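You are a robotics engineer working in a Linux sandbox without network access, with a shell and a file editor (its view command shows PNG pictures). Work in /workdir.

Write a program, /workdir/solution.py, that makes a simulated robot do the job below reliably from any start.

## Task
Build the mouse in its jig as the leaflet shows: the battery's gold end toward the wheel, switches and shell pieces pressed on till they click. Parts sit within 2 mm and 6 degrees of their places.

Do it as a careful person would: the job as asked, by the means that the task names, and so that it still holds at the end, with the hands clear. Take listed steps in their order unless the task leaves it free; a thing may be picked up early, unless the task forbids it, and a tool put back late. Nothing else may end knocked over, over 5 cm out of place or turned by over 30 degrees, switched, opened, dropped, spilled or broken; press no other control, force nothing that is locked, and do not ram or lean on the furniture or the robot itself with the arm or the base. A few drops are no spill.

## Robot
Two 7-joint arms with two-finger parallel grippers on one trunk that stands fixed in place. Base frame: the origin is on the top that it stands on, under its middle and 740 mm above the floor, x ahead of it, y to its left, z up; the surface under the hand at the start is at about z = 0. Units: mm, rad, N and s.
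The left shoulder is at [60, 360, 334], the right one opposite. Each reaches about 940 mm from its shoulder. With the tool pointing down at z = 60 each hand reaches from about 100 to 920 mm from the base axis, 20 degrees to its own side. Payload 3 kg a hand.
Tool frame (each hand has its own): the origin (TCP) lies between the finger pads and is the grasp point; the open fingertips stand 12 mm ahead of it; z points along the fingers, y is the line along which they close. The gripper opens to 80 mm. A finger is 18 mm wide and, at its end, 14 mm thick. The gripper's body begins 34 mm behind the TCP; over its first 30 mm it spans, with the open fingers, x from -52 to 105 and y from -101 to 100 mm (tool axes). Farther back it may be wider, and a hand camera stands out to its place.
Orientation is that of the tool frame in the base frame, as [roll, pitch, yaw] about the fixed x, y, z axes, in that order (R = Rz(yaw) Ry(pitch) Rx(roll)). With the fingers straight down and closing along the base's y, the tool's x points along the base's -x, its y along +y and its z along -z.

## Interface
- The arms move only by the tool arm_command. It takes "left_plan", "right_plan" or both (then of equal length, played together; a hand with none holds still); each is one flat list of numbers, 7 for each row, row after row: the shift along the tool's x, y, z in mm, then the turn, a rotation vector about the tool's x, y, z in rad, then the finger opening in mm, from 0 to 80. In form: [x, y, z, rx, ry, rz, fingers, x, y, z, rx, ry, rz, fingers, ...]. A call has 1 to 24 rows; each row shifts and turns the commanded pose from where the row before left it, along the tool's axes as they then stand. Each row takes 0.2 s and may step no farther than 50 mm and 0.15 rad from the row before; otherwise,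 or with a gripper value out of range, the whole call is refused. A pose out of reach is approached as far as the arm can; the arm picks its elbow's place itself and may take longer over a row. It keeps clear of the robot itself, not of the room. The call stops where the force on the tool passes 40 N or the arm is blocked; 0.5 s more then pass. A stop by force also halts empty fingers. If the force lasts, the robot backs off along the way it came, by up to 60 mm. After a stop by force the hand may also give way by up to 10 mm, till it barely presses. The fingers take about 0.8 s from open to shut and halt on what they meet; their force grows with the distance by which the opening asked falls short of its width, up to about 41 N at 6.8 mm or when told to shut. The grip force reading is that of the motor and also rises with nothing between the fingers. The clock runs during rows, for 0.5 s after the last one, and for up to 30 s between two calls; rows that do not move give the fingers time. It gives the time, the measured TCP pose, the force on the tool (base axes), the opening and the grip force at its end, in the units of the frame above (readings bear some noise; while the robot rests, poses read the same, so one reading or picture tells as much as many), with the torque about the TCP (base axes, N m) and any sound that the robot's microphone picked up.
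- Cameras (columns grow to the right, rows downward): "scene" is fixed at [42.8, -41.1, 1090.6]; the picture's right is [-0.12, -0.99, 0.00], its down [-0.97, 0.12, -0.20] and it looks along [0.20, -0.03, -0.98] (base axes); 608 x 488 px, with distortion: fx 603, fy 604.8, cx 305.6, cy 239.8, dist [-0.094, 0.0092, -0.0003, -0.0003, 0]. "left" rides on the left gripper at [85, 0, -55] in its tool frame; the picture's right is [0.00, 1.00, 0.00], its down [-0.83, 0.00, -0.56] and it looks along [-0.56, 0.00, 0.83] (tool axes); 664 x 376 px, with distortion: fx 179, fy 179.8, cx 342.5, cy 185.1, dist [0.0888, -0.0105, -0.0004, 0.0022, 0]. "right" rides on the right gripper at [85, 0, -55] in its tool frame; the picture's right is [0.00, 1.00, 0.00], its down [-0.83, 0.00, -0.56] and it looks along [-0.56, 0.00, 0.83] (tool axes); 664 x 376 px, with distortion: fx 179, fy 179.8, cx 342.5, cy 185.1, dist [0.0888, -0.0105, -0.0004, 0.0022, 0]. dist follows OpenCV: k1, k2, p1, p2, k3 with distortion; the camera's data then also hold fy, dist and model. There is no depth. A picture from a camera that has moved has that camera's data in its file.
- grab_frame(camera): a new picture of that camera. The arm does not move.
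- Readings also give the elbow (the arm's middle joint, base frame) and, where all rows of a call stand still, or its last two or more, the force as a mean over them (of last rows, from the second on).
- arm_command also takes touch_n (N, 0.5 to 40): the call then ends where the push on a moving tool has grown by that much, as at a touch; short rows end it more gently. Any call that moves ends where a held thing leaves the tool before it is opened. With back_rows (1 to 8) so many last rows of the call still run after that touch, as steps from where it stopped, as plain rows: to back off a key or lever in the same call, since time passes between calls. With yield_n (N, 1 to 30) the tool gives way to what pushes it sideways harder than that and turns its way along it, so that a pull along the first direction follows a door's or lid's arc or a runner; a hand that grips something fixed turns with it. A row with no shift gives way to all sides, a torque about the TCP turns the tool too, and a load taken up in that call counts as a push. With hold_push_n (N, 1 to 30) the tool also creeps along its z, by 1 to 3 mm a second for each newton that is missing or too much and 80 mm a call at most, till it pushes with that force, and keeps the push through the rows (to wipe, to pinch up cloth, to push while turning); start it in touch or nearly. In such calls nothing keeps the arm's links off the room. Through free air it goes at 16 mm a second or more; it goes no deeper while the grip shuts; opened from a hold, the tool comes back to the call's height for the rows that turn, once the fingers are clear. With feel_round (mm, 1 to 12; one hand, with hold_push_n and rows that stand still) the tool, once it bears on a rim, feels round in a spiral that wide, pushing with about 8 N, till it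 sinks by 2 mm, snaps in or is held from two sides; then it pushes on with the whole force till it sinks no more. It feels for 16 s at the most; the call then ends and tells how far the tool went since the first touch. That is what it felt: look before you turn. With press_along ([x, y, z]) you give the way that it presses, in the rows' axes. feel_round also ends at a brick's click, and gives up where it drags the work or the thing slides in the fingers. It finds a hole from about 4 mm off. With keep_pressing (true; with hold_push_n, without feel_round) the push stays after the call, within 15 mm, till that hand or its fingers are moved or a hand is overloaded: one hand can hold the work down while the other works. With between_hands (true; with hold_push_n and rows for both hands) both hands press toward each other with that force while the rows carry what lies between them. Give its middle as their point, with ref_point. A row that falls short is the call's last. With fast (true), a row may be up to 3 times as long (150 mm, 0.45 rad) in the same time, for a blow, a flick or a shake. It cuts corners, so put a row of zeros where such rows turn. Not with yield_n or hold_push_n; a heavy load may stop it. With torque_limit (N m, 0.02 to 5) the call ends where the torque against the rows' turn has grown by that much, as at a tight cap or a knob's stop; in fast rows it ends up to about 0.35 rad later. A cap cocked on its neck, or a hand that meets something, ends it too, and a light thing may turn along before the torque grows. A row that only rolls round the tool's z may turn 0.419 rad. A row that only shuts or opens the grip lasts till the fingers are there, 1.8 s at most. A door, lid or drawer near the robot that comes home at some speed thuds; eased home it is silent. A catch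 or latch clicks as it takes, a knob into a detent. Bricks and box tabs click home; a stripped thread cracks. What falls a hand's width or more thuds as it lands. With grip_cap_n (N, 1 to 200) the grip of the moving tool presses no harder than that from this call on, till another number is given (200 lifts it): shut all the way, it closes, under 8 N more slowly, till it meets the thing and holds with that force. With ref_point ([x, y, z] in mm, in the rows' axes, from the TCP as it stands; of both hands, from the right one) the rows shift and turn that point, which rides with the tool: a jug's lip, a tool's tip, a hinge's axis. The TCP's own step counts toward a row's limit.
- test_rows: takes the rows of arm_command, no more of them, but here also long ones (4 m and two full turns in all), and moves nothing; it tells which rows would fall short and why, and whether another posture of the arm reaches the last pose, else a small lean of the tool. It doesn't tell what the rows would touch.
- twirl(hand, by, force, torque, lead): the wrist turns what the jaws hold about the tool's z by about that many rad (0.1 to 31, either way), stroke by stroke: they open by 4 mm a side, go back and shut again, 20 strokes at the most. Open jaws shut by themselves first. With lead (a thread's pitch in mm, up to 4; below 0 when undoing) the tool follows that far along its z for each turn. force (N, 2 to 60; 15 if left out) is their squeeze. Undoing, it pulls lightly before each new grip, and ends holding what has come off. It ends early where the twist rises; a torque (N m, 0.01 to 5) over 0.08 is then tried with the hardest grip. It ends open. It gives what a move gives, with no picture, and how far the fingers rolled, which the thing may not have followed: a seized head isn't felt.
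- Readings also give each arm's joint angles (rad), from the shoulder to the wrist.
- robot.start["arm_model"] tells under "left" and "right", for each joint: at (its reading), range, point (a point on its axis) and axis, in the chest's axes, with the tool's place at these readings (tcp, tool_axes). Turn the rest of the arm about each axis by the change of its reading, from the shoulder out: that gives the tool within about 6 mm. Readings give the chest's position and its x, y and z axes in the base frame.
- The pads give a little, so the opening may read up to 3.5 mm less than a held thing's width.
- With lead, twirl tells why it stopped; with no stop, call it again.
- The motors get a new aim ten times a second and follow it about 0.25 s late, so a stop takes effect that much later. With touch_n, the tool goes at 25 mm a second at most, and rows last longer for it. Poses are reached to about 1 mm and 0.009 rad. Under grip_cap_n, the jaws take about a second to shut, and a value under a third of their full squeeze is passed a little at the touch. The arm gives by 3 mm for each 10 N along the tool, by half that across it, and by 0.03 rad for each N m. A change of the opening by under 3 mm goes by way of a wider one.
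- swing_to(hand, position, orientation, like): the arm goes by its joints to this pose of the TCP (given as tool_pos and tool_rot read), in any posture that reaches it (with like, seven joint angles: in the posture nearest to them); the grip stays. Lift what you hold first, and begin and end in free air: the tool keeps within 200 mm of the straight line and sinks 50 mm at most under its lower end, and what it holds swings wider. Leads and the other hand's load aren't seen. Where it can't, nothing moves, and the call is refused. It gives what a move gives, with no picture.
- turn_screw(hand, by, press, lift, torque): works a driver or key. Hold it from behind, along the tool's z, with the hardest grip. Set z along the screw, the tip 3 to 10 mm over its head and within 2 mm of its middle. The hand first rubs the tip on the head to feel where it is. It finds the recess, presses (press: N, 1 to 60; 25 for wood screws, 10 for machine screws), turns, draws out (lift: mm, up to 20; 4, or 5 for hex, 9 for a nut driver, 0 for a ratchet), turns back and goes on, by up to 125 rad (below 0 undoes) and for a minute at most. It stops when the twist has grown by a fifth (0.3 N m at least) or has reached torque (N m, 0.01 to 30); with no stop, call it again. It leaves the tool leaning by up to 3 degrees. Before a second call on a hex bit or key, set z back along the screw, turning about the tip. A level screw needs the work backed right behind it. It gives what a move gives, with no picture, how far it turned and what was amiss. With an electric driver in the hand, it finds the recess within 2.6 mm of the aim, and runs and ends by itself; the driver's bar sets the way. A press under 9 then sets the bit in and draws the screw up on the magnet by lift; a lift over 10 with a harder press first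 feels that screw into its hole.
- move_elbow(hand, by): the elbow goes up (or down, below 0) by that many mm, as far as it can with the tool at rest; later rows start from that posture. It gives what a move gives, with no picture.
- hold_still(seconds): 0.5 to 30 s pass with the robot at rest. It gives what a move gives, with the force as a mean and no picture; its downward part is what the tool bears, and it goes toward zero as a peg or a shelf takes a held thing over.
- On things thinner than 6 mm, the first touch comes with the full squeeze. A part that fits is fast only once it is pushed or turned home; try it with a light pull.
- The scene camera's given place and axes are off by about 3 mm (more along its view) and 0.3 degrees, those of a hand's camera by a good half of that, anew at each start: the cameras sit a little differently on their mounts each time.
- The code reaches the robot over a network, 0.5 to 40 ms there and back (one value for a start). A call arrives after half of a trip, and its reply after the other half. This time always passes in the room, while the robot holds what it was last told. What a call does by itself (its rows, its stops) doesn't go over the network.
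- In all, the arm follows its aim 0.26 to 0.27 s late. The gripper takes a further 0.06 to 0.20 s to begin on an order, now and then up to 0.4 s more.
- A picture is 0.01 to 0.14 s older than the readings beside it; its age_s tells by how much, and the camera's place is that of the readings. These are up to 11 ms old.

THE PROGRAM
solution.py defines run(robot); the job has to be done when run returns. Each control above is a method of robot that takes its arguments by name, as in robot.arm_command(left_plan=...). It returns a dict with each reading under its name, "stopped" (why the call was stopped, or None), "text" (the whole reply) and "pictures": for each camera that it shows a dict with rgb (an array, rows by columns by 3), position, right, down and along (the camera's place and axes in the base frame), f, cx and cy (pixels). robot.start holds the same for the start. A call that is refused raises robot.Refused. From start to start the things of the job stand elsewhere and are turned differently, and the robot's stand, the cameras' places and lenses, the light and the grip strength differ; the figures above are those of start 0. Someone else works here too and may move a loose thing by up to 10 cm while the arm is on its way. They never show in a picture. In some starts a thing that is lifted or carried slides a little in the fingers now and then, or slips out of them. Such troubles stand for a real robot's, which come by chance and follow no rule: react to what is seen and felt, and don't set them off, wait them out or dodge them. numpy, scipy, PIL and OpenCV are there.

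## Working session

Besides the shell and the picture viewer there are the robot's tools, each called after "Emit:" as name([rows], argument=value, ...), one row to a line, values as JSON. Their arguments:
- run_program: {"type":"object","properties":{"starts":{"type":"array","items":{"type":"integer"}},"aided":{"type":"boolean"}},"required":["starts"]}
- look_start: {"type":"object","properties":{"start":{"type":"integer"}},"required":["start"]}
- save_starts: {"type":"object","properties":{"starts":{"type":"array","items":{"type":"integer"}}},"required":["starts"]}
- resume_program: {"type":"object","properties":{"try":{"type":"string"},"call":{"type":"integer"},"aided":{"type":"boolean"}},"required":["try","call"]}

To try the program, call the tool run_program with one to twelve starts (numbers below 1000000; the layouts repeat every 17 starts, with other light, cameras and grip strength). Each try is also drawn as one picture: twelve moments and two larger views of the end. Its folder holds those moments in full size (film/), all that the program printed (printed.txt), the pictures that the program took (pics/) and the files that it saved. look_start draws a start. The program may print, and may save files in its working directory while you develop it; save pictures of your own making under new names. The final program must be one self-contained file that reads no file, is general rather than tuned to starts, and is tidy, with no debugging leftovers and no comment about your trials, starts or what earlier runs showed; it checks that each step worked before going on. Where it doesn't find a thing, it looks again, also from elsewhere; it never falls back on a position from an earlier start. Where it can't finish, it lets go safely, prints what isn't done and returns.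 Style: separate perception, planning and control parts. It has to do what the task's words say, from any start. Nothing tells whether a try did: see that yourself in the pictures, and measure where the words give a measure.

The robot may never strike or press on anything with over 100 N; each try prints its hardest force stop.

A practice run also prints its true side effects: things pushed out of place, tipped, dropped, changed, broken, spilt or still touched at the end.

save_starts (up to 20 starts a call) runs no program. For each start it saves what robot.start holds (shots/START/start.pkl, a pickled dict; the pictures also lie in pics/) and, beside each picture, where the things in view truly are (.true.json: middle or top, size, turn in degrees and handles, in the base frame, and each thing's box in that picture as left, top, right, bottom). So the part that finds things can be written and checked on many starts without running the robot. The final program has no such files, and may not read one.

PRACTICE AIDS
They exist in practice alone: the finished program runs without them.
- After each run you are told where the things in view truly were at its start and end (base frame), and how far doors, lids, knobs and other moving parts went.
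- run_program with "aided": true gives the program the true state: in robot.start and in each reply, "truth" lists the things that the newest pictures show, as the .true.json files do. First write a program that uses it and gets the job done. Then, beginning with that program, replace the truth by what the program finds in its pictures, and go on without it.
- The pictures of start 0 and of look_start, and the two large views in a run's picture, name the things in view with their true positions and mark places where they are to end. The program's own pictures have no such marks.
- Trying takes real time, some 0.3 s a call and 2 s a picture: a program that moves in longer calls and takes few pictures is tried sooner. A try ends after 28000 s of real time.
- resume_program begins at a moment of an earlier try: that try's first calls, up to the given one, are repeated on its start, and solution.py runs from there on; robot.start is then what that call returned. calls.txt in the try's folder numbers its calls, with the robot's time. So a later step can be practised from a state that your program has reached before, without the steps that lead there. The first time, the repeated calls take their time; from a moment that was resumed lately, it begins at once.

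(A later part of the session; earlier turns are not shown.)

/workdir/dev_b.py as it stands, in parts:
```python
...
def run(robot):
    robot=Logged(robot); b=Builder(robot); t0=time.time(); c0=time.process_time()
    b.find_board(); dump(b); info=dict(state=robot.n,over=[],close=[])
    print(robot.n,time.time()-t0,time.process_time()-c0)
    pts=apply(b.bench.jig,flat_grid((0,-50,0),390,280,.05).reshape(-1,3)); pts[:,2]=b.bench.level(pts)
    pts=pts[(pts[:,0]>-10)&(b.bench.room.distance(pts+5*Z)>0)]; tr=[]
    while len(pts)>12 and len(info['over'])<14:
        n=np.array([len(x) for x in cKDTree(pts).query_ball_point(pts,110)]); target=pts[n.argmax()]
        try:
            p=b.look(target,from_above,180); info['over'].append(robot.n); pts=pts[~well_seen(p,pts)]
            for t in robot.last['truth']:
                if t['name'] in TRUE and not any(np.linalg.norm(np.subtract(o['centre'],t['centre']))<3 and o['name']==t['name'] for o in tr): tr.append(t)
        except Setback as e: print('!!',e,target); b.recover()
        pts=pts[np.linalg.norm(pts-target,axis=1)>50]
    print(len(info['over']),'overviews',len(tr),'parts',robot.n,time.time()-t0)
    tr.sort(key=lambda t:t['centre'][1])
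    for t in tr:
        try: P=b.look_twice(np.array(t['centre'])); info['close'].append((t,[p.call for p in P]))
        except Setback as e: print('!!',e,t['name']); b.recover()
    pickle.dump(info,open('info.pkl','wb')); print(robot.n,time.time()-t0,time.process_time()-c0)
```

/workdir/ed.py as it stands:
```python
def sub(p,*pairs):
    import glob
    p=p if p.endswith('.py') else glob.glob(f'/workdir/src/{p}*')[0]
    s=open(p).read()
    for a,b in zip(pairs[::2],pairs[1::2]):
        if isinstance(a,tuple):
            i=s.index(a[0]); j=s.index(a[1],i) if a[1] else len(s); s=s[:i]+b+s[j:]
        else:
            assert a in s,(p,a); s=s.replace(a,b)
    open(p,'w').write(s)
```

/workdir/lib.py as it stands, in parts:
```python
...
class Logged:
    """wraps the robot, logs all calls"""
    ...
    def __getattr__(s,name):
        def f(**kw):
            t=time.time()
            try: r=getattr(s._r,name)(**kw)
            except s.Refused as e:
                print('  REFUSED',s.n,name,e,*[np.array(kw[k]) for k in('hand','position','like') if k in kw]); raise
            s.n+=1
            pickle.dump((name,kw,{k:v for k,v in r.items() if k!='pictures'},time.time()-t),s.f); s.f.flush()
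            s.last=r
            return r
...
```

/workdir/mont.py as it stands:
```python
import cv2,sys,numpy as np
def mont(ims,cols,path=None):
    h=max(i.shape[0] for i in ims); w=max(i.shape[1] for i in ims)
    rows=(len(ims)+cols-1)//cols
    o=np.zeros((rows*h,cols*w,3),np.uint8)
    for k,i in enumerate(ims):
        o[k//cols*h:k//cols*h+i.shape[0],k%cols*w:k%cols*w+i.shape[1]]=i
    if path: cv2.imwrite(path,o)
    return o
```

Emit:
run_program(starts=[17,21,23,32], aided=true)

```text
start 17: the program ran to its end; ended at 211 s after 152 calls; force stops 0; side effects: none; picture: runs/027_start17/film.png
truly, at the start (base frame, mm): sensor lens middle [142.0, 33.0, 20.0], turned 146.0 degrees; mouse circuit board middle [415.0, -176.0, 21.0], turned -88.0 degrees; steel weight middle [311.0, 14.0, 19.0], turned -19.0 degrees; steel weight middle [361.0, -124.0, 19.0], turned 52.0 degrees; scroll wheel middle [255.0, 0.0, 26.0], turned -90.0 degrees; mouse battery middle [387.0, -58.0, 19.0], turned 100.0 degrees; red microswitch middle [264.0, 168.0, 17.0], turned 39.0 degrees; red microswitch middle [300.0, -158.0, 17.0], turned -9.0 degrees; nose strip middle [265.0, -382.0, 16.0], turned 124.0 degrees; orange speed key middle [318.0, -325.0, 16.0], turned -18.0 degrees; left mouse button middle [341.0, 38.0, 23.0], turned 69.0 degrees; right mouse button middle [119.0, -235.0, 8.0], turned 24.0 degrees; teal palm cover middle [110.0, 141.0, 21.0], turned 94.0 degrees; mouse leaflet middle [574.0, -50.0, 133.0], turned -90.0 degrees
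truly, at the end (base frame, mm): sensor lens middle [142.0, 33.0, 20.0], turned 146.0 degrees; mouse circuit board middle [415.0, -176.0, 21.0], turned -88.0 degrees; steel weight middle [311.0, 14.0, 19.0], turned -19.0 degrees; steel weight middle [361.0, -124.0, 19.0], turned 52.0 degrees; scroll wheel middle [255.0, 0.0, 26.0], turned -90.0 degrees; mouse battery middle [387.0, -58.0, 19.0], turned 100.0 degrees; red microswitch middle [264.0, 168.0, 17.0], turned 39.0 degrees; red microswitch middle [300.0, -158.0, 17.0], turned -9.0 degrees; orange speed key middle [318.0, -325.0, 16.0], turned -18.0 degrees; left mouse button middle [341.0, 38.0, 23.0], turned 69.0 degrees; right mouse button middle [119.0, -235.0, 8.0], turned 24.0 degrees; teal palm cover middle [110.0, 141.0, 21.0], turned 94.0 degrees; grey mouse base middle [250.0, -85.0, 19.0], turned -90.0 degrees; brown work board middle [300.0, -85.0, 15.0], turned -90.0 degrees; mouse leaflet middle [574.0, -50.0, 133.0], turned -90.0 degrees
  calibrated left 49 [249.94 -84.98  12.  ] [ -0.    0.  -89.9] [ 2.04  0.24 -4.5 ] [-0.1  0.2  0. ]
  calibrated right 44 [250.04 -85.    12.01] [ -0.   0. -90.] [ 1.21  0.63 -0.93] [-0.1 -0.1 -0.1]
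47 63.03004550933838 5.278077435
  REFUSED 68 swing_to it found no way there; nothing moved left [  36.19 -138.3   111.36] [1.45 0.28 0.15 2.34 0.11 0.63 0.75]
10 overviews 13 parts 72 93.00879573822021
  !! the left arm finds no free way [[ 1.21  1.09  0.03  1.02  0.57  1.14 -1.93]]
  REFUSED 88 swing_to it found no way there; nothing moved left [ 179.02 -177.31   78.26] [ 1.17  0.58  0.15  1.91  0.1   1.03 -3.07]
150 181.96443367004395 18.432940359

start 21: the program ran to its end; ended at 266 s after 172 calls; force stops 0; side effects: none; picture: runs/027_start21/film.png
truly, at the start (base frame, mm): mouse circuit board middle [136.0, 118.0, 21.0], turned 49.0 degrees; steel weight middle [406.0, 7.0, 19.0], turned -107.0 degrees; mouse battery middle [348.0, -244.0, 19.0], turned -155.0 degrees; red microswitch middle [393.0, -88.0, 17.0], turned 71.0 degrees; orange speed key middle [437.0, -79.0, 16.0], turned -179.0 degrees; left mouse button middle [370.0, 121.0, 20.0], turned -16.0 degrees; right mouse button middle [132.0, -5.0, 11.0], turned 11.0 degrees; teal palm cover middle [378.0, -165.0, 28.0], turned -60.0 degrees; mouse leaflet middle [581.0, -117.0, 133.0], turned -89.0 degrees; brown work board middle [300.0, -85.0, 15.0], turned -90.0 degrees
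truly, at the end (base frame, mm): sensor lens middle [232.0, 169.0, 20.0], turned 102.0 degrees; mouse circuit board middle [83.0, 177.0, 9.0], turned 18.0 degrees; red microswitch middle [232.0, 200.0, 17.0], turned 131.0 degrees; left mouse button middle [370.0, 121.0, 20.0], turned -16.0 degrees; right mouse button middle [132.0, -5.0, 11.0], turned 11.0 degrees; teal palm cover middle [378.0, -165.0, 28.0], turned -60.0 degrees; grey mouse base middle [250.0, -85.0, 19.0], turned -90.0 degrees; brown work board middle [300.0, -85.0, 15.0], turned -90.0 degrees
  calibrated left 46 [249.91 -85.    12.01] [ -0.   0. -90.] [-0.52 -0.84  0.31] [-0.1 -0.   0. ]
  calibrated right 44 [249.95 -85.04  12.01] [ -0.   0. -90.] [ 0.59 -0.96  1.24] [-0.2 -0.   0.1]
47 67.76383376121521 5.544107939
  REFUSED 67 swing_to it found no way there; nothing moved left [  36.08 -137.95  111.36] [1.45 0.28 0.15 2.34 0.11 0.63 0.75]
  !! the right arm finds no free way [[-1.68 -0.03 -0.47  2.96 -0.09  0.85 -0.01]]
10 overviews 15 parts 76 106.5923662185669
  REFUSED 159 swing_to it found no way there; nothing moved right [ 84.21 124.91  82.99] [ 1.1   0.31  0.38  2.51 -0.    0.25 -3.11]
170 230.70505285263062 22.741930276999998

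start 23: the program ran to its end; ended at 214 s after 154 calls; force stops 0; side effects: none; picture: runs/027_start23/film.png
truly, at the start (base frame, mm): sensor lens middle [180.0, -44.0, 8.0], turned 83.0 degrees; mouse circuit board middle [193.0, -96.0, 21.0], turned -60.0 degrees; steel weight middle [463.0, -159.0, 19.0], turned -78.0 degrees; scroll wheel middle [305.0, 50.0, 26.0], turned -90.0 degrees; mouse battery middle [462.0, -205.0, 19.0], turned -7.0 degrees; red microswitch middle [414.0, 170.0, 17.0], turned 96.0 degrees; nose strip middle [182.0, -279.0, 4.0], turned 176.0 degrees; orange speed key middle [146.0, -169.0, 2.0], turned -163.0 degrees; left mouse button middle [380.0, -184.0, 20.0], turned 93.0 degrees; right mouse button middle [209.0, -258.0, 20.0], turned 77.0 degrees; teal palm cover middle [233.0, 259.0, 28.0], turned -162.0 degrees; mouse leaflet middle [625.0, -35.0, 133.0], turned -90.0 degrees
truly, at the end (base frame, mm): sensor lens middle [180.0, -44.0, 8.0], turned 83.0 degrees; mouse circuit board middle [193.0, -96.0, 21.0], turned -60.0 degrees; steel weight middle [463.0, -159.0, 19.0], turned -78.0 degrees; scroll wheel middle [305.0, 50.0, 26.0], turned -90.0 degrees; mouse battery middle [462.0, -205.0, 19.0], turned -7.0 degrees; red microswitch middle [414.0, 170.0, 17.0], turned 96.0 degrees; nose strip middle [182.0, -279.0, 4.0], turned 176.0 degrees; orange speed key middle [146.0, -169.0, 2.0], turned -163.0 degrees; left mouse button middle [380.0, -184.0, 20.0], turned 93.0 degrees; right mouse button middle [209.0, -258.0, 20.0], turned 77.0 degrees; teal palm cover middle [233.0, 259.0, 28.0], turned -162.0 degrees; grey mouse base middle [300.0, -35.0, 19.0], turned -90.0 degrees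; brown work board middle [350.0, -35.0, 15.0], turned -90.0 degrees
  calibrated left 46 [299.95 -35.01  12.  ] [ -0.    0.  -89.9] [ 0.78 -1.31 -0.85] [-0.3 -0.1 -0. ]
  REFUSED 28 swing_to it found no way there; nothing moved right [ 298.29 -139.17  103.72] [ 0.01 -0.12  0.69  2.95 -0.97  0.21  1.95]
  calibrated right 50 [300.05 -34.95  12.  ] [ -0.    0.  -90.1] [ 3.32  0.97 -1.84] [-0.  -0.2  0.1]
48 63.03307271003723 5.597261143
9 overviews 13 parts 72 93.36796617507935
  REFUSED 75 swing_to it found no way there; nothing moved left [ 220.83 -302.03   84.56] [ 1.28  0.68  0.02  1.81  0.84  0.55 -1.72]
  REFUSED 78 swing_to it found no way there; nothing moved left [ 238.29 -286.28   74.49] [1.26 0.73 0.02 1.69 0.25 0.76 0.86]
  REFUSED 86 swing_to it found no way there; nothing moved left [ 205.44 -282.71  119.32] [ 1.22  0.61  0.06  1.78  0.54  0.8  -1.79]
150 184.2769615650177 17.513191234999997

start 32: the program ran to its end; ended at 204 s after 143 calls; force stops 0; side effects: none; picture: runs/027_start32/film.png
truly, at the start (base frame, mm): sensor lens middle [394.0, -76.0, 20.0], turned -156.0 degrees; mouse circuit board middle [408.0, -145.0, 21.0], turned -93.0 degrees; mouse battery middle [423.0, 12.0, 19.0], turned 80.0 degrees; red microswitch middle [409.0, 47.0, 17.0], turned -156.0 degrees; nose strip middle [371.0, 37.0, 16.0], turned -29.0 degrees; left mouse button middle [89.0, -94.0, 8.0], turned 100.0 degrees; right mouse button middle [265.0, -98.0, 20.0], turned -5.0 degrees; teal palm cover middle [361.0, 167.0, 28.0], turned 41.0 degrees; mouse leaflet middle [575.0, -35.0, 133.0], turned -90.0 degrees; brown work board middle [300.0, -35.0, 15.0], turned -90.0 degrees
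truly, at the end (base frame, mm): sensor lens middle [394.0, -76.0, 20.0], turned -156.0 degrees; mouse circuit board middle [408.0, -145.0, 21.0], turned -93.0 degrees; steel weight middle [340.0, -233.0, 19.0], turned 135.0 degrees; mouse battery middle [423.0, 12.0, 19.0], turned 80.0 degrees; red microswitch middle [409.0, 47.0, 17.0], turned -156.0 degrees; nose strip middle [371.0, 37.0, 16.0], turned -29.0 degrees; left mouse button middle [89.0, -94.0, 8.0], turned 100.0 degrees; right mouse button middle [265.0, -98.0, 20.0], turned -5.0 degrees; teal palm cover middle [361.0, 167.0, 28.0], turned 41.0 degrees; brown work board middle [300.0, -35.0, 15.0], turned -90.0 degrees; grey mouse base middle [250.0, -35.0, 19.0], turned -90.0 degrees; mouse leaflet middle [575.0, -35.0, 133.0], turned -90.0 degrees
  calibrated left 48 [249.91 -34.92  12.  ] [ -0.   0. -90.] [2.28 0.77 0.17] [-0.2  0.1  0.1]
  calibrated right 39 [250.07 -35.15  12.  ] [  0.  -0. -90.] [-1.53 -0.98 -0.67] [-0.2  0.   0.1]
44 58.90643620491028 5.192954933
  REFUSED 61 swing_to it found no way there; nothing moved left [ 242.21 -446.2    89.92] [1.26 1.1  0.06 1.07 0.56 0.73 1.21]
9 overviews 13 parts 66 87.25774550437927
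  REFUSED 93 swing_to it found no way there; nothing moved left [ 29.36 -89.65  94.78] [ 1.48  0.4   0.03  2.18  0.39  1.12 -2.77]
  !! the left arm stopped on its way: out of reach [[ 1.48  0.4   0.03  2.18  0.39  1.12 -2.77]]
141 176.35408329963684 17.102733839000003
```

```bash
cd /workdir && (for i in $(seq 40); do sleep 15; echo $(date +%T) $(free -m | awk '/Mem/{print $3}') $(pgrep -c python); done > /tmp/mem.txt &) ; python - <<'E'
from ed import sub
sub('lib.py',"print('  REFUSED',s.n,name,e,*[np.array(kw[k]) for k in('hand','position','like') if k in kw]); raise","print('  REFUSED',s.n,name,*[np.array(kw[k]) for k in('hand','position') if k in kw]); raise")
sub('dev_b.py',"    robot=Logged(robot);","    sys.stdout=open('out.txt','w',1)\n    robot=Logged(robot);")
E
cp dev_b.py solution.py
```

```text
(no output)
```

Emit:
run_program(starts=[18,19,20,22,24,25,26,28,29,30,31,33], aided=true)

```text
start 18: the program ran to its end; ended at 209 s after 150 calls; force stops 0; side effects: none; picture: runs/028_start18/film.png
truly, at the start (base frame, mm): sensor lens middle [159.0, 179.0, 8.0], turned -77.0 degrees; mouse circuit board middle [483.0, 130.0, 21.0], turned 148.0 degrees; steel weight middle [169.0, -140.0, 7.0], turned 161.0 degrees; steel weight middle [159.0, 21.0, 7.0], turned -63.0 degrees; scroll wheel middle [305.0, 100.0, 26.0], turned -90.0 degrees; mouse battery middle [408.0, 42.0, 19.0], turned 99.0 degrees; red microswitch middle [311.0, 306.0, 17.0], turned 161.0 degrees; red microswitch middle [404.0, 141.0, 17.0], turned 57.0 degrees; nose strip middle [165.0, -200.0, 4.0], turned 9.0 degrees; orange speed key middle [383.0, 4.0, 16.0], turned 74.0 degrees; left mouse button middle [372.0, -188.0, 20.0], turned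 -151.0 degrees; right mouse button middle [461.0, -108.0, 20.0], turned 105.0 degrees; teal palm cover middle [424.0, 243.0, 28.0], turned 156.0 degrees; mouse leaflet middle [625.0, 15.0, 133.0], turned -90.0 degrees; brown work board middle [350.0, 15.0, 15.0], turned -90.0 degrees
truly, at the end (base frame, mm): sensor lens middle [159.0, 179.0, 8.0], turned -77.0 degrees; mouse circuit board middle [483.0, 130.0, 21.0], turned 148.0 degrees; steel weight middle [169.0, -140.0, 7.0], turned 161.0 degrees; steel weight middle [159.0, 21.0, 7.0], turned -63.0 degrees; scroll wheel middle [305.0, 100.0, 26.0], turned -90.0 degrees; mouse battery middle [408.0, 42.0, 19.0], turned 99.0 degrees; red microswitch middle [311.0, 306.0, 17.0], turned 161.0 degrees; red microswitch middle [404.0, 141.0, 17.0], turned 57.0 degrees; nose strip middle [165.0, -200.0, 4.0], turned 9.0 degrees; orange speed key middle [383.0, 4.0, 16.0], turned 74.0 degrees; left mouse button middle [372.0, -188.0, 20.0], turned -151.0 degrees; right mouse button middle [461.0, -108.0, 20.0], turned 105.0 degrees; teal palm cover middle [424.0, 243.0, 28.0], turned 156.0 degrees; grey mouse base middle [300.0, 15.0, 19.0], turned -90.0 degrees; brown work board middle [350.0, 15.0, 15.0], turned -90.0 degrees; mouse leaflet middle [625.0, 15.0, 133.0], turned -90.0 degrees

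start 19: the program ran to its end; ended at 226 s after 154 calls; force stops 0; side effects: none; picture: runs/028_start19/film.png
truly, at the start (base frame, mm): sensor lens middle [458.0, 75.0, 20.0], turned -145.0 degrees; mouse circuit board middle [193.0, -93.0, 21.0], turned -92.0 degrees; steel weight middle [280.0, -142.0, 19.0], turned -35.0 degrees; steel weight middle [437.0, -295.0, 19.0], turned -124.0 degrees; scroll wheel middle [305.0, 0.0, 26.0], turned -90.0 degrees; mouse battery middle [192.0, 88.0, 19.0], turned 48.0 degrees; red microswitch middle [422.0, 93.0, 17.0], turned 66.0 degrees; red microswitch middle [433.0, -20.0, 17.0], turned -64.0 degrees; nose strip middle [259.0, 40.0, 16.0], turned -107.0 degrees; orange speed key middle [262.0, -272.0, 16.0], turned -77.0 degrees; left mouse button middle [392.0, -170.0, 20.0], turned -156.0 degrees; right mouse button middle [426.0, -223.0, 20.0], turned -26.0 degrees; teal palm cover middle [371.0, 230.0, 28.0], turned 111.0 degrees; mouse leaflet middle [625.0, -85.0, 133.0], turned -90.0 degrees; brown work board middle [350.0, -85.0, 15.0], turned -90.0 degrees
truly, at the end (base frame, mm): sensor lens middle [458.0, 75.0, 20.0], turned -145.0 degrees; mouse circuit board middle [193.0, -93.0, 21.0], turned -92.0 degrees; steel weight middle [280.0, -142.0, 19.0], turned -35.0 degrees; steel weight middle [437.0, -295.0, 19.0], turned -124.0 degrees; scroll wheel middle [305.0, 0.0, 26.0], turned -90.0 degrees; mouse battery middle [192.0, 88.0, 19.0], turned 48.0 degrees; red microswitch middle [422.0, 93.0, 17.0], turned 66.0 degrees; red microswitch middle [433.0, -20.0, 17.0], turned -64.0 degrees; nose strip middle [259.0, 40.0, 16.0], turned -107.0 degrees; orange speed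 key middle [262.0, -272.0, 16.0], turned -77.0 degrees; left mouse button middle [392.0, -170.0, 20.0], turned -156.0 degrees; right mouse button middle [426.0, -223.0, 20.0], turned -26.0 degrees; teal palm cover middle [371.0, 230.0, 28.0], turned 111.0 degrees; brown work board middle [350.0, -85.0, 15.0], turned -90.0 degrees; grey mouse base middle [300.0, -85.0, 19.0], turned -90.0 degrees; mouse leaflet middle [625.0, -85.0, 133.0], turned -90.0 degrees

start 20: the program ran to its end; ended at 219 s after 154 calls; force stops 0; side effects: none; picture: runs/028_start20/film.png
truly, at the start (base frame, mm): sensor lens middle [462.0, 46.0, 20.0], turned 119.0 degrees; mouse circuit board middle [320.0, -258.0, 21.0], turned -138.0 degrees; steel weight middle [339.0, -372.0, 19.0], turned -82.0 degrees; steel weight middle [417.0, -91.0, 19.0], turned -157.0 degrees; scroll wheel middle [305.0, 0.0, 26.0], turned -90.0 degrees; mouse battery middle [455.0, -37.0, 19.0], turned 172.0 degrees; red microswitch middle [449.0, -216.0, 17.0], turned 116.0 degrees; red microswitch middle [460.0, 95.0, 17.0], turned 63.0 degrees; nose strip middle [385.0, -79.0, 16.0], turned -163.0 degrees; orange speed key middle [236.0, -343.0, 16.0], turned -124.0 degrees; left mouse button middle [159.0, 59.0, 8.0], turned -126.0 degrees; right mouse button middle [148.0, -225.0, 8.0], turned 146.0 degrees; teal palm cover middle [438.0, 145.0, 28.0], turned 92.0 degrees; mouse leaflet middle [626.0, -91.0, 133.0], turned -89.0 degrees; brown work board middle [350.0, -85.0, 15.0], turned -90.0 degrees; grey mouse base middle [300.0, -85.0, 19.0], turned -90.0 degrees
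truly, at the end (base frame, mm): sensor lens middle [462.0, 46.0, 20.0], turned 119.0 degrees; mouse circuit board middle [320.0, -258.0, 21.0], turned -138.0 degrees; steel weight middle [339.0, -372.0, 19.0], turned -82.0 degrees; steel weight middle [417.0, -91.0, 19.0], turned -157.0 degrees; scroll wheel middle [305.0, 0.0, 26.0], turned -90.0 degrees; mouse battery middle [455.0, -37.0, 19.0], turned 172.0 degrees; red microswitch middle [449.0, -216.0, 17.0], turned 116.0 degrees; red microswitch middle [460.0, 95.0, 17.0], turned 63.0 degrees; nose strip middle [385.0, -79.0, 16.0], turned -163.0 degrees; orange speed key middle [254.0, -394.0, 16.0], turned -129.0 degrees; left mouse button middle [159.0, 59.0, 8.0], turned -126.0 degrees; right mouse button middle [148.0, -225.0, 8.0], turned 146.0 degrees; teal palm cover middle [438.0, 145.0, 28.0], turned 92.0 degrees; brown work board middle [350.0, -85.0, 15.0], turned -90.0 degrees; grey mouse base middle [300.0, -85.0, 19.0], turned -90.0 degrees; mouse leaflet middle [626.0, -91.0, 133.0], turned -89.0 degrees

start 22: the program ran to its end; ended at 221 s after 152 calls; force stops 0; side effects: none; picture: runs/028_start22/film.png
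truly, at the start (base frame, mm): sensor lens middle [215.0, 77.0, 20.0], turned -73.0 degrees; mouse circuit board middle [467.0, -107.0, 21.0], turned -29.0 degrees; steel weight middle [237.0, 15.0, 19.0], turned 23.0 degrees; steel weight middle [248.0, 70.0, 19.0], turned 147.0 degrees; scroll wheel middle [305.0, 50.0, 26.0], turned -90.0 degrees; mouse battery middle [402.0, -214.0, 19.0], turned 10.0 degrees; red microswitch middle [321.0, 251.0, 17.0], turned -165.0 degrees; nose strip middle [453.0, -23.0, 16.0], turned 94.0 degrees; orange speed key middle [447.0, 43.0, 16.0], turned 63.0 degrees; left mouse button middle [352.0, 166.0, 28.0], turned -28.0 degrees; right mouse button middle [139.0, -170.0, 8.0], turned -11.0 degrees; teal palm cover middle [387.0, 264.0, 28.0], turned 34.0 degrees; mouse leaflet middle [624.0, -32.0, 133.0], turned -89.0 degrees; brown work board middle [350.0, -35.0, 15.0], turned -90.0 degrees; grey mouse base middle [300.0, -35.0, 19.0], turned -90.0 degrees
truly, at the end (base frame, mm): sensor lens middle [215.0, 77.0, 20.0], turned -73.0 degrees; mouse circuit board middle [467.0, -107.0, 21.0], turned -29.0 degrees; steel weight middle [237.0, 15.0, 19.0], turned 23.0 degrees; steel weight middle [248.0, 70.0, 19.0], turned 147.0 degrees; scroll wheel middle [305.0, 50.0, 26.0], turned -90.0 degrees; mouse battery middle [402.0, -214.0, 19.0], turned 10.0 degrees; red microswitch middle [145.0, -33.0, 5.0], turned -179.0 degrees; red microswitch middle [321.0, 251.0, 17.0], turned -165.0 degrees; nose strip middle [453.0, -23.0, 16.0], turned 94.0 degrees; orange speed key middle [447.0, 43.0, 16.0], turned 63.0 degrees; left mouse button middle [352.0, 166.0, 28.0], turned -28.0 degrees; right mouse button middle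 [139.0, -170.0, 8.0], turned -11.0 degrees; teal palm cover middle [387.0, 264.0, 28.0], turned 34.0 degrees; brown work board middle [350.0, -35.0, 15.0], turned -90.0 degrees; grey mouse base middle [300.0, -35.0, 19.0], turned -90.0 degrees; mouse leaflet middle [624.0, -32.0, 133.0], turned -89.0 degrees

start 24: the program ran to its end; ended at 224 s after 155 calls; force stops 0; side effects: none; picture: runs/028_start24/film.png
truly, at the start (base frame, mm): sensor lens middle [399.0, -112.0, 20.0], turned 22.0 degrees; mouse circuit board middle [147.0, 111.0, 9.0], turned 57.0 degrees; steel weight middle [404.0, -276.0, 19.0], turned -179.0 degrees; steel weight middle [438.0, -191.0, 19.0], turned -94.0 degrees; scroll wheel middle [305.0, 50.0, 26.0], turned -90.0 degrees; mouse battery middle [145.0, -188.0, 7.0], turned 170.0 degrees; red microswitch middle [192.0, -25.0, 17.0], turned -97.0 degrees; red microswitch middle [74.0, 53.0, 5.0], turned 124.0 degrees; nose strip middle [388.0, -172.0, 16.0], turned -63.0 degrees; orange speed key middle [224.0, -195.0, 16.0], turned 105.0 degrees; left mouse button middle [464.0, 53.0, 20.0], turned -59.0 degrees; right mouse button middle [431.0, -73.0, 20.0], turned 3.0 degrees; teal palm cover middle [229.0, 163.0, 29.0], turned 10.0 degrees; mouse leaflet middle [625.0, -35.0, 133.0], turned -90.0 degrees; brown work board middle [350.0, -35.0, 15.0], turned -90.0 degrees; grey mouse base middle [300.0, -35.0, 19.0], turned -90.0 degrees
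truly, at the end (base frame, mm): sensor lens middle [399.0, -112.0, 20.0], turned 22.0 degrees; mouse circuit board middle [147.0, 111.0, 9.0], turned 57.0 degrees; steel weight middle [404.0, -276.0, 19.0], turned -179.0 degrees; steel weight middle [438.0, -191.0, 19.0], turned -94.0 degrees; scroll wheel middle [305.0, 50.0, 26.0], turned -90.0 degrees; mouse battery middle [145.0, -188.0, 7.0], turned 170.0 degrees; red microswitch middle [192.0, -25.0, 17.0], turned -97.0 degrees; red microswitch middle [74.0, 53.0, 5.0], turned 124.0 degrees; nose strip middle [388.0, -172.0, 16.0], turned -63.0 degrees; orange speed key middle [224.0, -195.0, 16.0], turned 105.0 degrees; left mouse button middle [464.0, 53.0, 20.0], turned -59.0 degrees; right mouse button middle [431.0, -73.0, 20.0], turned 3.0 degrees; teal palm cover middle [229.0, 163.0, 29.0], turned 10.0 degrees; grey mouse base middle [300.0, -35.0, 19.0], turned -90.0 degrees; brown work board middle [350.0, -35.0, 15.0], turned -90.0 degrees; mouse leaflet middle [625.0, -35.0, 133.0], turned -90.0 degrees

start 25: the program ran to its end; ended at 232 s after 163 calls; force stops 0; side effects: none; picture: runs/028_start25/film.png
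truly, at the start (base frame, mm): sensor lens middle [408.0, -113.0, 20.0], turned -174.0 degrees; mouse circuit board middle [477.0, 111.0, 21.0], turned -28.0 degrees; steel weight middle [424.0, -217.0, 19.0], turned -85.0 degrees; steel weight middle [245.0, -168.0, 19.0], turned 66.0 degrees; scroll wheel middle [305.0, 50.0, 26.0], turned -90.0 degrees; mouse battery middle [161.0, -170.0, 7.0], turned -33.0 degrees; red microswitch middle [377.0, 88.0, 17.0], turned 124.0 degrees; red microswitch middle [426.0, 196.0, 17.0], turned -150.0 degrees; nose strip middle [377.0, -299.0, 16.0], turned -132.0 degrees; orange speed key middle [237.0, -310.0, 16.0], turned -8.0 degrees; left mouse button middle [420.0, -237.0, 21.0], turned 37.0 degrees; right mouse button middle [326.0, -108.0, 20.0], turned -142.0 degrees; teal palm cover middle [184.0, -10.0, 22.0], turned -153.0 degrees; mouse leaflet middle [635.0, -31.0, 133.0], turned -90.0 degrees; brown work board middle [350.0, -35.0, 15.0], turned -90.0 degrees
truly, at the end (base frame, mm): sensor lens middle [408.0, -113.0, 20.0], turned -174.0 degrees; mouse circuit board middle [477.0, 111.0, 21.0], turned -28.0 degrees; steel weight middle [424.0, -217.0, 19.0], turned -85.0 degrees; steel weight middle [245.0, -168.0, 19.0], turned 66.0 degrees; scroll wheel middle [305.0, 50.0, 26.0], turned -90.0 degrees; mouse battery middle [161.0, -170.0, 7.0], turned -33.0 degrees; red microswitch middle [377.0, 88.0, 17.0], turned 124.0 degrees; red microswitch middle [426.0, 196.0, 17.0], turned -150.0 degrees; nose strip middle [377.0, -299.0, 16.0], turned -132.0 degrees; orange speed key middle [237.0, -310.0, 16.0], turned -8.0 degrees; left mouse button middle [420.0, -237.0, 21.0], turned 37.0 degrees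; right mouse button middle [326.0, -108.0, 20.0], turned -142.0 degrees; teal palm cover middle [184.0, -10.0, 22.0], turned -153.0 degrees; brown work board middle [350.0, -35.0, 15.0], turned -90.0 degrees; grey mouse base middle [300.0, -35.0, 19.0], turned -90.0 degrees; mouse leaflet middle [635.0, -31.0, 133.0], turned -90.0 degrees

start 26: the program ran to its end; ended at 214 s after 155 calls; force stops 0; side effects: none; picture: runs/028_start26/film.png
truly, at the start (base frame, mm): mouse circuit board middle [442.0, 124.0, 21.0], turned 168.0 degrees; steel weight middle [421.0, -81.0, 19.0], turned -22.0 degrees; mouse battery middle [200.0, -94.0, 19.0], turned 119.0 degrees; nose strip middle [202.0, -202.0, 16.0], turned -115.0 degrees; orange speed key middle [154.0, -186.0, 2.0], turned -7.0 degrees; left mouse button middle [359.0, -188.0, 20.0], turned 130.0 degrees; right mouse button middle [204.0, -271.0, 20.0], turned -7.0 degrees; teal palm cover middle [258.0, 129.0, 29.0], turned -119.0 degrees; mouse leaflet middle [629.0, -59.0, 133.0], turned -90.0 degrees; brown work board middle [350.0, -35.0, 15.0], turned -90.0 degrees; grey mouse base middle [300.0, -35.0, 19.0], turned -90.0 degrees
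truly, at the end (base frame, mm): sensor lens middle [389.0, 213.0, 20.0], turned -22.0 degrees; mouse circuit board middle [442.0, 124.0, 21.0], turned 168.0 degrees; steel weight middle [221.0, -147.0, 19.0], turned 47.0 degrees; steel weight middle [421.0, -81.0, 19.0], turned -22.0 degrees; scroll wheel middle [305.0, 50.0, 26.0], turned -90.0 degrees; mouse battery middle [200.0, -94.0, 19.0], turned 119.0 degrees; red microswitch middle [309.0, -138.0, 17.0], turned -143.0 degrees; red microswitch middle [345.0, 256.0, 17.0], turned 103.0 degrees; nose strip middle [202.0, -202.0, 16.0], turned -115.0 degrees; orange speed key middle [154.0, -186.0, 2.0], turned -7.0 degrees; left mouse button middle [359.0, -188.0, 20.0], turned 130.0 degrees; right mouse button middle [204.0, -271.0, 20.0], turned -7.0 degrees; teal palm cover middle [258.0, 129.0, 29.0], turned -119.0 degrees; grey mouse base middle [300.0, -35.0, 19.0], turned -90.0 degrees; brown work board middle [350.0, -35.0, 15.0], turned -90.0 degrees; mouse leaflet middle [629.0, -59.0, 133.0], turned -90.0 degrees

start 28: the program ran to its end; ended at 204 s after 143 calls; force stops 0; side effects: none; picture: runs/028_start28/film.png
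truly, at the start (base frame, mm): sensor lens middle [122.0, -46.0, 8.0], turned -137.0 degrees; mouse circuit board middle [242.0, 272.0, 21.0], turned -165.0 degrees; steel weight middle [416.0, 18.0, 19.0], turned 75.0 degrees; steel weight middle [101.0, -2.0, 7.0], turned -140.0 degrees; scroll wheel middle [255.0, 50.0, 26.0], turned -90.0 degrees; mouse battery middle [162.0, 192.0, 19.0], turned -59.0 degrees; red microswitch middle [239.0, 148.0, 17.0], turned 132.0 degrees; red microswitch middle [141.0, -154.0, 17.0], turned -102.0 degrees; nose strip middle [366.0, 21.0, 16.0], turned 171.0 degrees; orange speed key middle [406.0, -91.0, 16.0], turned -145.0 degrees; left mouse button middle [346.0, -201.0, 20.0], turned -49.0 degrees; right mouse button middle [335.0, -87.0, 20.0], turned -76.0 degrees; teal palm cover middle [333.0, 235.0, 28.0], turned -136.0 degrees; mouse leaflet middle [578.0, -57.0, 133.0], turned -90.0 degrees; brown work board middle [300.0, -35.0, 15.0], turned -90.0 degrees; grey mouse base middle [250.0, -35.0, 19.0], turned -90.0 degrees
truly, at the end (base frame, mm): sensor lens middle [122.0, -46.0, 8.0], turned -137.0 degrees; mouse circuit board middle [242.0, 272.0, 21.0], turned -165.0 degrees; steel weight middle [416.0, 18.0, 19.0], turned 75.0 degrees; steel weight middle [101.0, -2.0, 7.0], turned -140.0 degrees; scroll wheel middle [255.0, 50.0, 26.0], turned -90.0 degrees; mouse battery middle [162.0, 192.0, 19.0], turned -59.0 degrees; red microswitch middle [239.0, 148.0, 17.0], turned 132.0 degrees; red microswitch middle [141.0, -154.0, 17.0], turned -102.0 degrees; nose strip middle [366.0, 21.0, 16.0], turned 171.0 degrees; orange speed key middle [406.0, -91.0, 16.0], turned -145.0 degrees; left mouse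 button middle [346.0, -201.0, 20.0], turned -49.0 degrees; right mouse button middle [335.0, -87.0, 20.0], turned -76.0 degrees; teal palm cover middle [333.0, 235.0, 28.0], turned -136.0 degrees; grey mouse base middle [250.0, -35.0, 19.0], turned -90.0 degrees; brown work board middle [300.0, -35.0, 15.0], turned -90.0 degrees; mouse leaflet middle [578.0, -57.0, 133.0], turned -90.0 degrees

start 29: the program ran to its end; ended at 204 s after 151 calls; force stops 0; side effects: none; picture: runs/028_start29/film.png
truly, at the start (base frame, mm): sensor lens middle [385.0, -224.0, 20.0], turned -85.0 degrees; mouse circuit board middle [449.0, -22.0, 21.0], turned 170.0 degrees; steel weight middle [335.0, -122.0, 19.0], turned 129.0 degrees; steel weight middle [210.0, -266.0, 19.0], turned -4.0 degrees; scroll wheel middle [305.0, 50.0, 26.0], turned -90.0 degrees; mouse battery middle [374.0, -288.0, 19.0], turned -153.0 degrees; red microswitch middle [382.0, -10.0, 17.0], turned -93.0 degrees; red microswitch middle [372.0, 138.0, 17.0], turned -166.0 degrees; nose strip middle [146.0, -128.0, 4.0], turned 54.0 degrees; orange speed key middle [155.0, -24.0, 2.0], turned -156.0 degrees; left mouse button middle [486.0, 121.0, 20.0], turned -1.0 degrees; right mouse button middle [209.0, 71.0, 20.0], turned 44.0 degrees; teal palm cover middle [260.0, 232.0, 28.0], turned 101.0 degrees; mouse leaflet middle [625.0, -35.0, 133.0], turned -90.0 degrees; brown work board middle [350.0, -35.0, 15.0], turned -90.0 degrees; grey mouse base middle [300.0, -35.0, 19.0], turned -90.0 degrees
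truly, at the end (base frame, mm): sensor lens middle [385.0, -224.0, 20.0], turned -85.0 degrees; mouse circuit board middle [449.0, -22.0, 21.0], turned 170.0 degrees; steel weight middle [335.0, -122.0, 19.0], turned 129.0 degrees; steel weight middle [210.0, -266.0, 19.0], turned -4.0 degrees; scroll wheel middle [305.0, 50.0, 26.0], turned -90.0 degrees; mouse battery middle [374.0, -288.0, 19.0], turned -153.0 degrees; red microswitch middle [382.0, -10.0, 17.0], turned -93.0 degrees; red microswitch middle [372.0, 138.0, 17.0], turned -166.0 degrees; nose strip middle [146.0, -128.0, 4.0], turned 54.0 degrees; orange speed key middle [155.0, -24.0, 2.0], turned -156.0 degrees; left mouse button middle [486.0, 121.0, 20.0], turned -1.0 degrees; right mouse button middle [209.0, 71.0, 20.0], turned 44.0 degrees; teal palm cover middle [260.0, 232.0, 28.0], turned 101.0 degrees; grey mouse base middle [300.0, -35.0, 19.0], turned -90.0 degrees; brown work board middle [350.0, -35.0, 15.0], turned -90.0 degrees; mouse leaflet middle [625.0, -35.0, 133.0], turned -90.0 degrees

start 30: the program ran to its end; ended at 223 s after 149 calls; force stops 0; side effects: none; picture: runs/028_start30/film.png
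truly, at the start (base frame, mm): sensor lens middle [320.0, -256.0, 20.0], turned 101.0 degrees; mouse circuit board middle [113.0, 16.0, 9.0], turned -58.0 degrees; steel weight middle [395.0, -130.0, 19.0], turned 52.0 degrees; steel weight middle [226.0, -340.0, 19.0], turned 158.0 degrees; scroll wheel middle [255.0, 50.0, 26.0], turned -90.0 degrees; mouse battery middle [225.0, 78.0, 19.0], turned 167.0 degrees; red microswitch middle [133.0, -55.0, 5.0], turned 41.0 degrees; red microswitch middle [96.0, 181.0, 5.0], turned -143.0 degrees; nose strip middle [364.0, -106.0, 16.0], turned -88.0 degrees; orange speed key middle [204.0, -190.0, 16.0], turned -128.0 degrees; left mouse button middle [346.0, 220.0, 20.0], turned 121.0 degrees; right mouse button middle [118.0, -130.0, 21.0], turned -74.0 degrees; teal palm cover middle [363.0, -52.0, 28.0], turned 93.0 degrees; mouse leaflet middle [585.0, -22.0, 133.0], turned -90.0 degrees; brown work board middle [300.0, -35.0, 15.0], turned -90.0 degrees; grey mouse base middle [250.0, -35.0, 19.0], turned -90.0 degrees
truly, at the end (base frame, mm): sensor lens middle [320.0, -256.0, 20.0], turned 101.0 degrees; mouse circuit board middle [113.0, 16.0, 9.0], turned -58.0 degrees; steel weight middle [395.0, -130.0, 19.0], turned 52.0 degrees; steel weight middle [226.0, -340.0, 19.0], turned 158.0 degrees; scroll wheel middle [255.0, 50.0, 26.0], turned -90.0 degrees; mouse battery middle [225.0, 78.0, 19.0], turned 167.0 degrees; red microswitch middle [133.0, -55.0, 5.0], turned 41.0 degrees; red microswitch middle [96.0, 181.0, 5.0], turned -143.0 degrees; left mouse button middle [346.0, 220.0, 20.0], turned 121.0 degrees; brown work board middle [300.0, -35.0, 15.0], turned -90.0 degrees; grey mouse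 base middle [250.0, -35.0, 19.0], turned -90.0 degrees; mouse leaflet middle [585.0, -22.0, 133.0], turned -90.0 degrees

start 31: the program ran to its end; ended at 231 s after 157 calls; force stops 0; side effects: none; picture: runs/028_start31/film.png
truly, at the start (base frame, mm): sensor lens middle [253.0, -324.0, 20.0], turned 23.0 degrees; mouse circuit board middle [375.0, 161.0, 21.0], turned 106.0 degrees; steel weight middle [108.0, -13.0, 7.0], turned 7.0 degrees; steel weight middle [307.0, -19.0, 19.0], turned 136.0 degrees; scroll wheel middle [255.0, 0.0, 26.0], turned -90.0 degrees; mouse battery middle [393.0, -183.0, 19.0], turned 20.0 degrees; red microswitch middle [215.0, 219.0, 17.0], turned 168.0 degrees; nose strip middle [175.0, -211.0, 16.0], turned -46.0 degrees; orange speed key middle [343.0, -118.0, 16.0], turned -173.0 degrees; left mouse button middle [347.0, -66.0, 20.0], turned -167.0 degrees; right mouse button middle [384.0, 84.0, 20.0], turned 6.0 degrees; teal palm cover middle [161.0, 90.0, 27.0], turned 79.0 degrees; mouse leaflet middle [575.0, -85.0, 133.0], turned -90.0 degrees; brown work board middle [300.0, -85.0, 15.0], turned -90.0 degrees; grey mouse base middle [250.0, -85.0, 19.0], turned -90.0 degrees
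truly, at the end (base frame, mm): sensor lens middle [253.0, -324.0, 20.0], turned 23.0 degrees; mouse circuit board middle [375.0, 161.0, 21.0], turned 106.0 degrees; steel weight middle [108.0, -13.0, 7.0], turned 7.0 degrees; steel weight middle [307.0, -19.0, 19.0], turned 136.0 degrees; scroll wheel middle [255.0, 0.0, 26.0], turned -90.0 degrees; mouse battery middle [393.0, -183.0, 19.0], turned 20.0 degrees; red microswitch middle [215.0, 219.0, 17.0], turned 168.0 degrees; nose strip middle [175.0, -211.0, 16.0], turned -46.0 degrees; orange speed key middle [343.0, -118.0, 16.0], turned -173.0 degrees; left mouse button middle [347.0, -66.0, 20.0], turned -167.0 degrees; right mouse button middle [384.0, 84.0, 20.0], turned 6.0 degrees; teal palm cover middle [161.0, 90.0, 27.0], turned 79.0 degrees; grey mouse base middle [250.0, -85.0, 19.0], turned -90.0 degrees; brown work board middle [300.0, -85.0, 15.0], turned -90.0 degrees

start 33: the program ran to its end; ended at 202 s after 150 calls; force stops 0; side effects: none; picture: runs/028_start33/film.png
truly, at the start (base frame, mm): sensor lens middle [304.0, -76.0, 20.0], turned 130.0 degrees; mouse circuit board middle [466.0, 204.0, 21.0], turned 115.0 degrees; steel weight middle [304.0, -147.0, 19.0], turned 17.0 degrees; steel weight middle [225.0, -214.0, 19.0], turned -153.0 degrees; scroll wheel middle [305.0, 100.0, 26.0], turned -90.0 degrees; mouse battery middle [168.0, 221.0, 7.0], turned -1.0 degrees; red microswitch middle [389.0, 169.0, 17.0], turned 146.0 degrees; red microswitch middle [330.0, 248.0, 17.0], turned -13.0 degrees; nose strip middle [282.0, 65.0, 16.0], turned -40.0 degrees; orange speed key middle [420.0, -212.0, 16.0], turned -109.0 degrees; left mouse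 button middle [372.0, 271.0, 20.0], turned -96.0 degrees; right mouse button middle [515.0, 85.0, 19.0], turned -175.0 degrees; teal palm cover middle [440.0, -1.0, 28.0], turned -10.0 degrees; mouse leaflet middle [625.0, 15.0, 133.0], turned -90.0 degrees; brown work board middle [350.0, 15.0, 15.0], turned -90.0 degrees
truly, at the end (base frame, mm): sensor lens middle [304.0, -76.0, 20.0], turned 130.0 degrees; mouse circuit board middle [466.0, 204.0, 21.0], turned 115.0 degrees; steel weight middle [225.0, -214.0, 19.0], turned -153.0 degrees; scroll wheel middle [305.0, 100.0, 26.0], turned -90.0 degrees; mouse battery middle [168.0, 221.0, 7.0], turned -1.0 degrees; red microswitch middle [389.0, 169.0, 17.0], turned 146.0 degrees; red microswitch middle [330.0, 248.0, 17.0], turned -13.0 degrees; left mouse button middle [372.0, 271.0, 20.0], turned -96.0 degrees; right mouse button middle [515.0, 85.0, 19.0], turned -175.0 degrees; teal palm cover middle [440.0, -1.0, 28.0], turned -10.0 degrees; brown work board middle [350.0, 15.0, 15.0], turned -90.0 degrees; grey mouse base middle [300.0, 15.0, 19.0], turned -90.0 degrees; mouse leaflet middle [625.0, 15.0, 133.0], turned -90.0 degrees
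```

```bash
cd /workdir; cat /tmp/mem.txt | awk 'NR%3==0' | tr '\n' ';'; grep -h -v REFUSED runs/028*/out.txt | cut -c1-100
```

```text
18:05:15 908 17;18:06:00 1236 25;18:06:45 1331 25;18:07:30 1505 25;18:08:15 1046 19;18:09:00 491 5;  calibrated left 47 [299.89  15.12  12.  ] [ -0.   0. -90.] [-0.37 -1.28  0.9 ] [-0.2  0.1  0. ]
  calibrated right 36 [299.93  15.09  12.  ] [ -0.    0.  -89.9] [0.8  0.29 2.76] [ 0.   0.2 -0. ]
45 56.08286952972412 4.864079559
10 overviews 13 parts 70 90.89769053459167
149 192.17557835578918 17.226408136
  calibrated left 47 [299.99 -84.94  12.  ] [  0.  -0. -90.] [ 0.21 -1.09  3.22] [-0.1  0.   0. ]
  calibrated right 44 [300.02 -85.06  12.01] [  0.  -0. -90.] [ 0.27 -1.44 -2.63] [-0.2 -0.   0. ]
47 59.01431131362915 4.742623491
  !! the right arm finds no free way [[-1.82  0.05 -0.71  2.8   0.58  1.17 -0.54]]
  !! the right arm finds no free way [[-1.84  0.05 -0.73  2.78 -0.15  1.31  0.87]]
  !! the right arm finds no free way [[-1.63 -0.09 -0.36  2.91  0.17  1.26 -1.39]]
11 overviews 13 parts 76 109.34967684745789
154 208.760427236557 22.314861629
  calibrated left 46 [300.   -84.91  12.  ] [  0.   -0.  -89.9] [0.58 0.44 3.05] [-0.1  0.1 -0.1]
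  calibrated right 44 [300.15 -85.08  12.  ] [ -0.   0. -90.] [ 1.65  0.72 -3.48] [-0.1  0.2  0. ]
47 60.51633858680725 4.810348842
  !! the left arm finds no free way [[ 1.8  -0.01  0.67  2.87 -0.95  0.89  0.53]]
  !! the right arm finds no free way [[-1.69 -0.02 -0.49  2.94 -0.11  0.85 -0.03]]
  !! the right arm finds no free way [[-1.78  0.08 -0.65  2.74  0.4   1.32 -0.86]]
  !! the right arm finds no free way [[-1.87  0.07 -0.77  2.76 -0.21  1.31  0.83]]
  !! the right arm finds no free way [[ 1.96 -0.01  0.92  2.91  0.28  0.92  0.09]]
!! no camera can be brought there [  -9.76 -425.16    0.  ]
10 overviews 13 parts 74 113.0945954322815
152 207.51399636268616 23.498040055
  calibrated left 48 [299.97 -34.96  12.01] [ -0.   0. -90.] [0.69 0.7  2.69] [-0.1 -0.1  0.1]
  calibrated right 49 [300.05 -35.13  12.01] [  0.    0.  -90.1] [ 0.96 -2.47  0.02] [-0.1 -0.   0. 
48 61.68234157562256 4.9087933029999995
10 overviews 13 parts 74 100.32760763168335
151 209.35408568382263 16.941775518
  calibrated left 48 [299.97 -34.87  12.  ] [ -0.   -0.  -89.9] [0.29 0.25 0.97] [-0.1  0.1  0. ]
  calibrated right 48 [300.11 -34.88  12.01] [ -0.   0. -90.] [ 0.32 -0.36  1.06] [-0.1 -0.1 -0.2]
48 61.755664348602295 4.878808058
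10 overviews 13 parts 75 102.37786102294922
153 209.25256991386414 17.446191039
  calibrated left 48 [299.96 -34.75  12.  ] [ -0.   0. -90.] [ 0.56 -0.17  3.67] [0.  0.1 0.1]
  calibrated right 48 [300.02 -34.95  12.  ] [  0.   0. -90.] [ 1.17 -1.98 -0.83] [-0.2 -0.  -0. ]
48 61.505553245544434 4.848058111
  !! the left arm stopped on its way: out of reach [[ 1.12  0.93 -0.    1.2   0.37  1.2   0.95]]
12 overviews 13 parts 82 116.17827773094177
160 211.1664321422577 18.60300577
  calibrated left 47 [299.87 -34.85  12.  ] [  0.   0. -90.] [-3.19 -0.87  3.43] [-0.1  0.1  0.2]
  calibrated right 47 [300.11 -34.9   12.01] [  0.   -0.  -90.1] [-1.37 -0.67 -2.08] [-0.1 -0.1 -0. 
48 66.56485557556152 5.0431717560000004
10 overviews 13 parts 75 105.08291125297546
153 196.91012620925903 16.930562896999998
  calibrated left 46 [249.95 -35.03  12.  ] [ -0.   -0.  -89.9] [ 0.07  0.94 -1.12] [ 0.  -0.1 -0.1]
  calibrated right 33 [250.01 -35.2   11.99] [ -0.   -0.  -89.9] [-1.49  3.08 -0.04] [ 0.1  0.2 -0.2
44 55.97848057746887 4.769323171
9 overviews 13 parts 67 88.4800317287445
143 192.95051670074463 16.805674064999998
  calibrated left 48 [299.92 -34.88  12.01] [ -0.   0. -90.] [ 0.18 -1.65 -2.17] [-0.3  0.2  0.1]
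  calibrated right 46 [299.93 -35.01  12.02] [ -0.   0. -90.] [-1.08 -0.39  1.92] [-0.3 -0.  -0.2]
48 62.223225831985474 4.912244305
9 overviews 13 parts 72 97.53097200393677
150 192.5118145942688 16.632461481
  calibrated left 46 [249.9  -35.02  12.01] [  0.   -0.  -89.9] [ 1.43 -0.94 -2.  ] [-0.3  0.  -0.1]
  calibrated right 39 [249.94 -34.98  12.02] [  0.  -0. -90.] [ 1.88 -0.39  2.1 ] [ 0.1 -0.   0.1]
44 60.60682821273804 4.7944597810000005
  !! the left arm stopped on its way: out of reach [[ 1.15  0.94  0.01  1.23 -0.15  0.77 -2.41]]
9 overviews 13 parts 69 103.19469881057739
146 201.74061679840088 17.167499137
  calibrated left 47 [250.01 -84.88  12.  ] [ -0.  -0. -90.] [-0.1  -0.62  1.61] [-0.1  0.1 -0. ]
  calibrated right 45 [250.17 -84.97  12.  ] [  0.   0. -90.] [ 0.8  -1.21 -4.79] [-0.1 -0.  -0.1]
47 59.760462045669556 4.806245615
  !! the right arm finds no free way [[-1.68 -0.03 -0.47  2.96 -0.09  0.85 -0.01]]
  !! the right arm finds no free way [[-1.72 -0.04 -0.53  2.81  0.24  1.37 -1.11]]
10 overviews 13 parts 75 107.03277134895325
155 209.61833572387695 20.670498885
  calibrated left 48 [299.88  15.02  12.01] [ -0.  -0. -90.] [-0.9 -1.2 -1.7] [ 0.  0. -0.]
  calibrated right 44 [299.95  14.95  12.01] [ -0.   -0.  -90.1] [ 1.41 -0.06 -4.5 ] [-0.2  0.1  0.1
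46 59.568984508514404 4.92975295
10 overviews 13 parts 73 97.95871257781982
150 186.2283797264099 17.213205886
```

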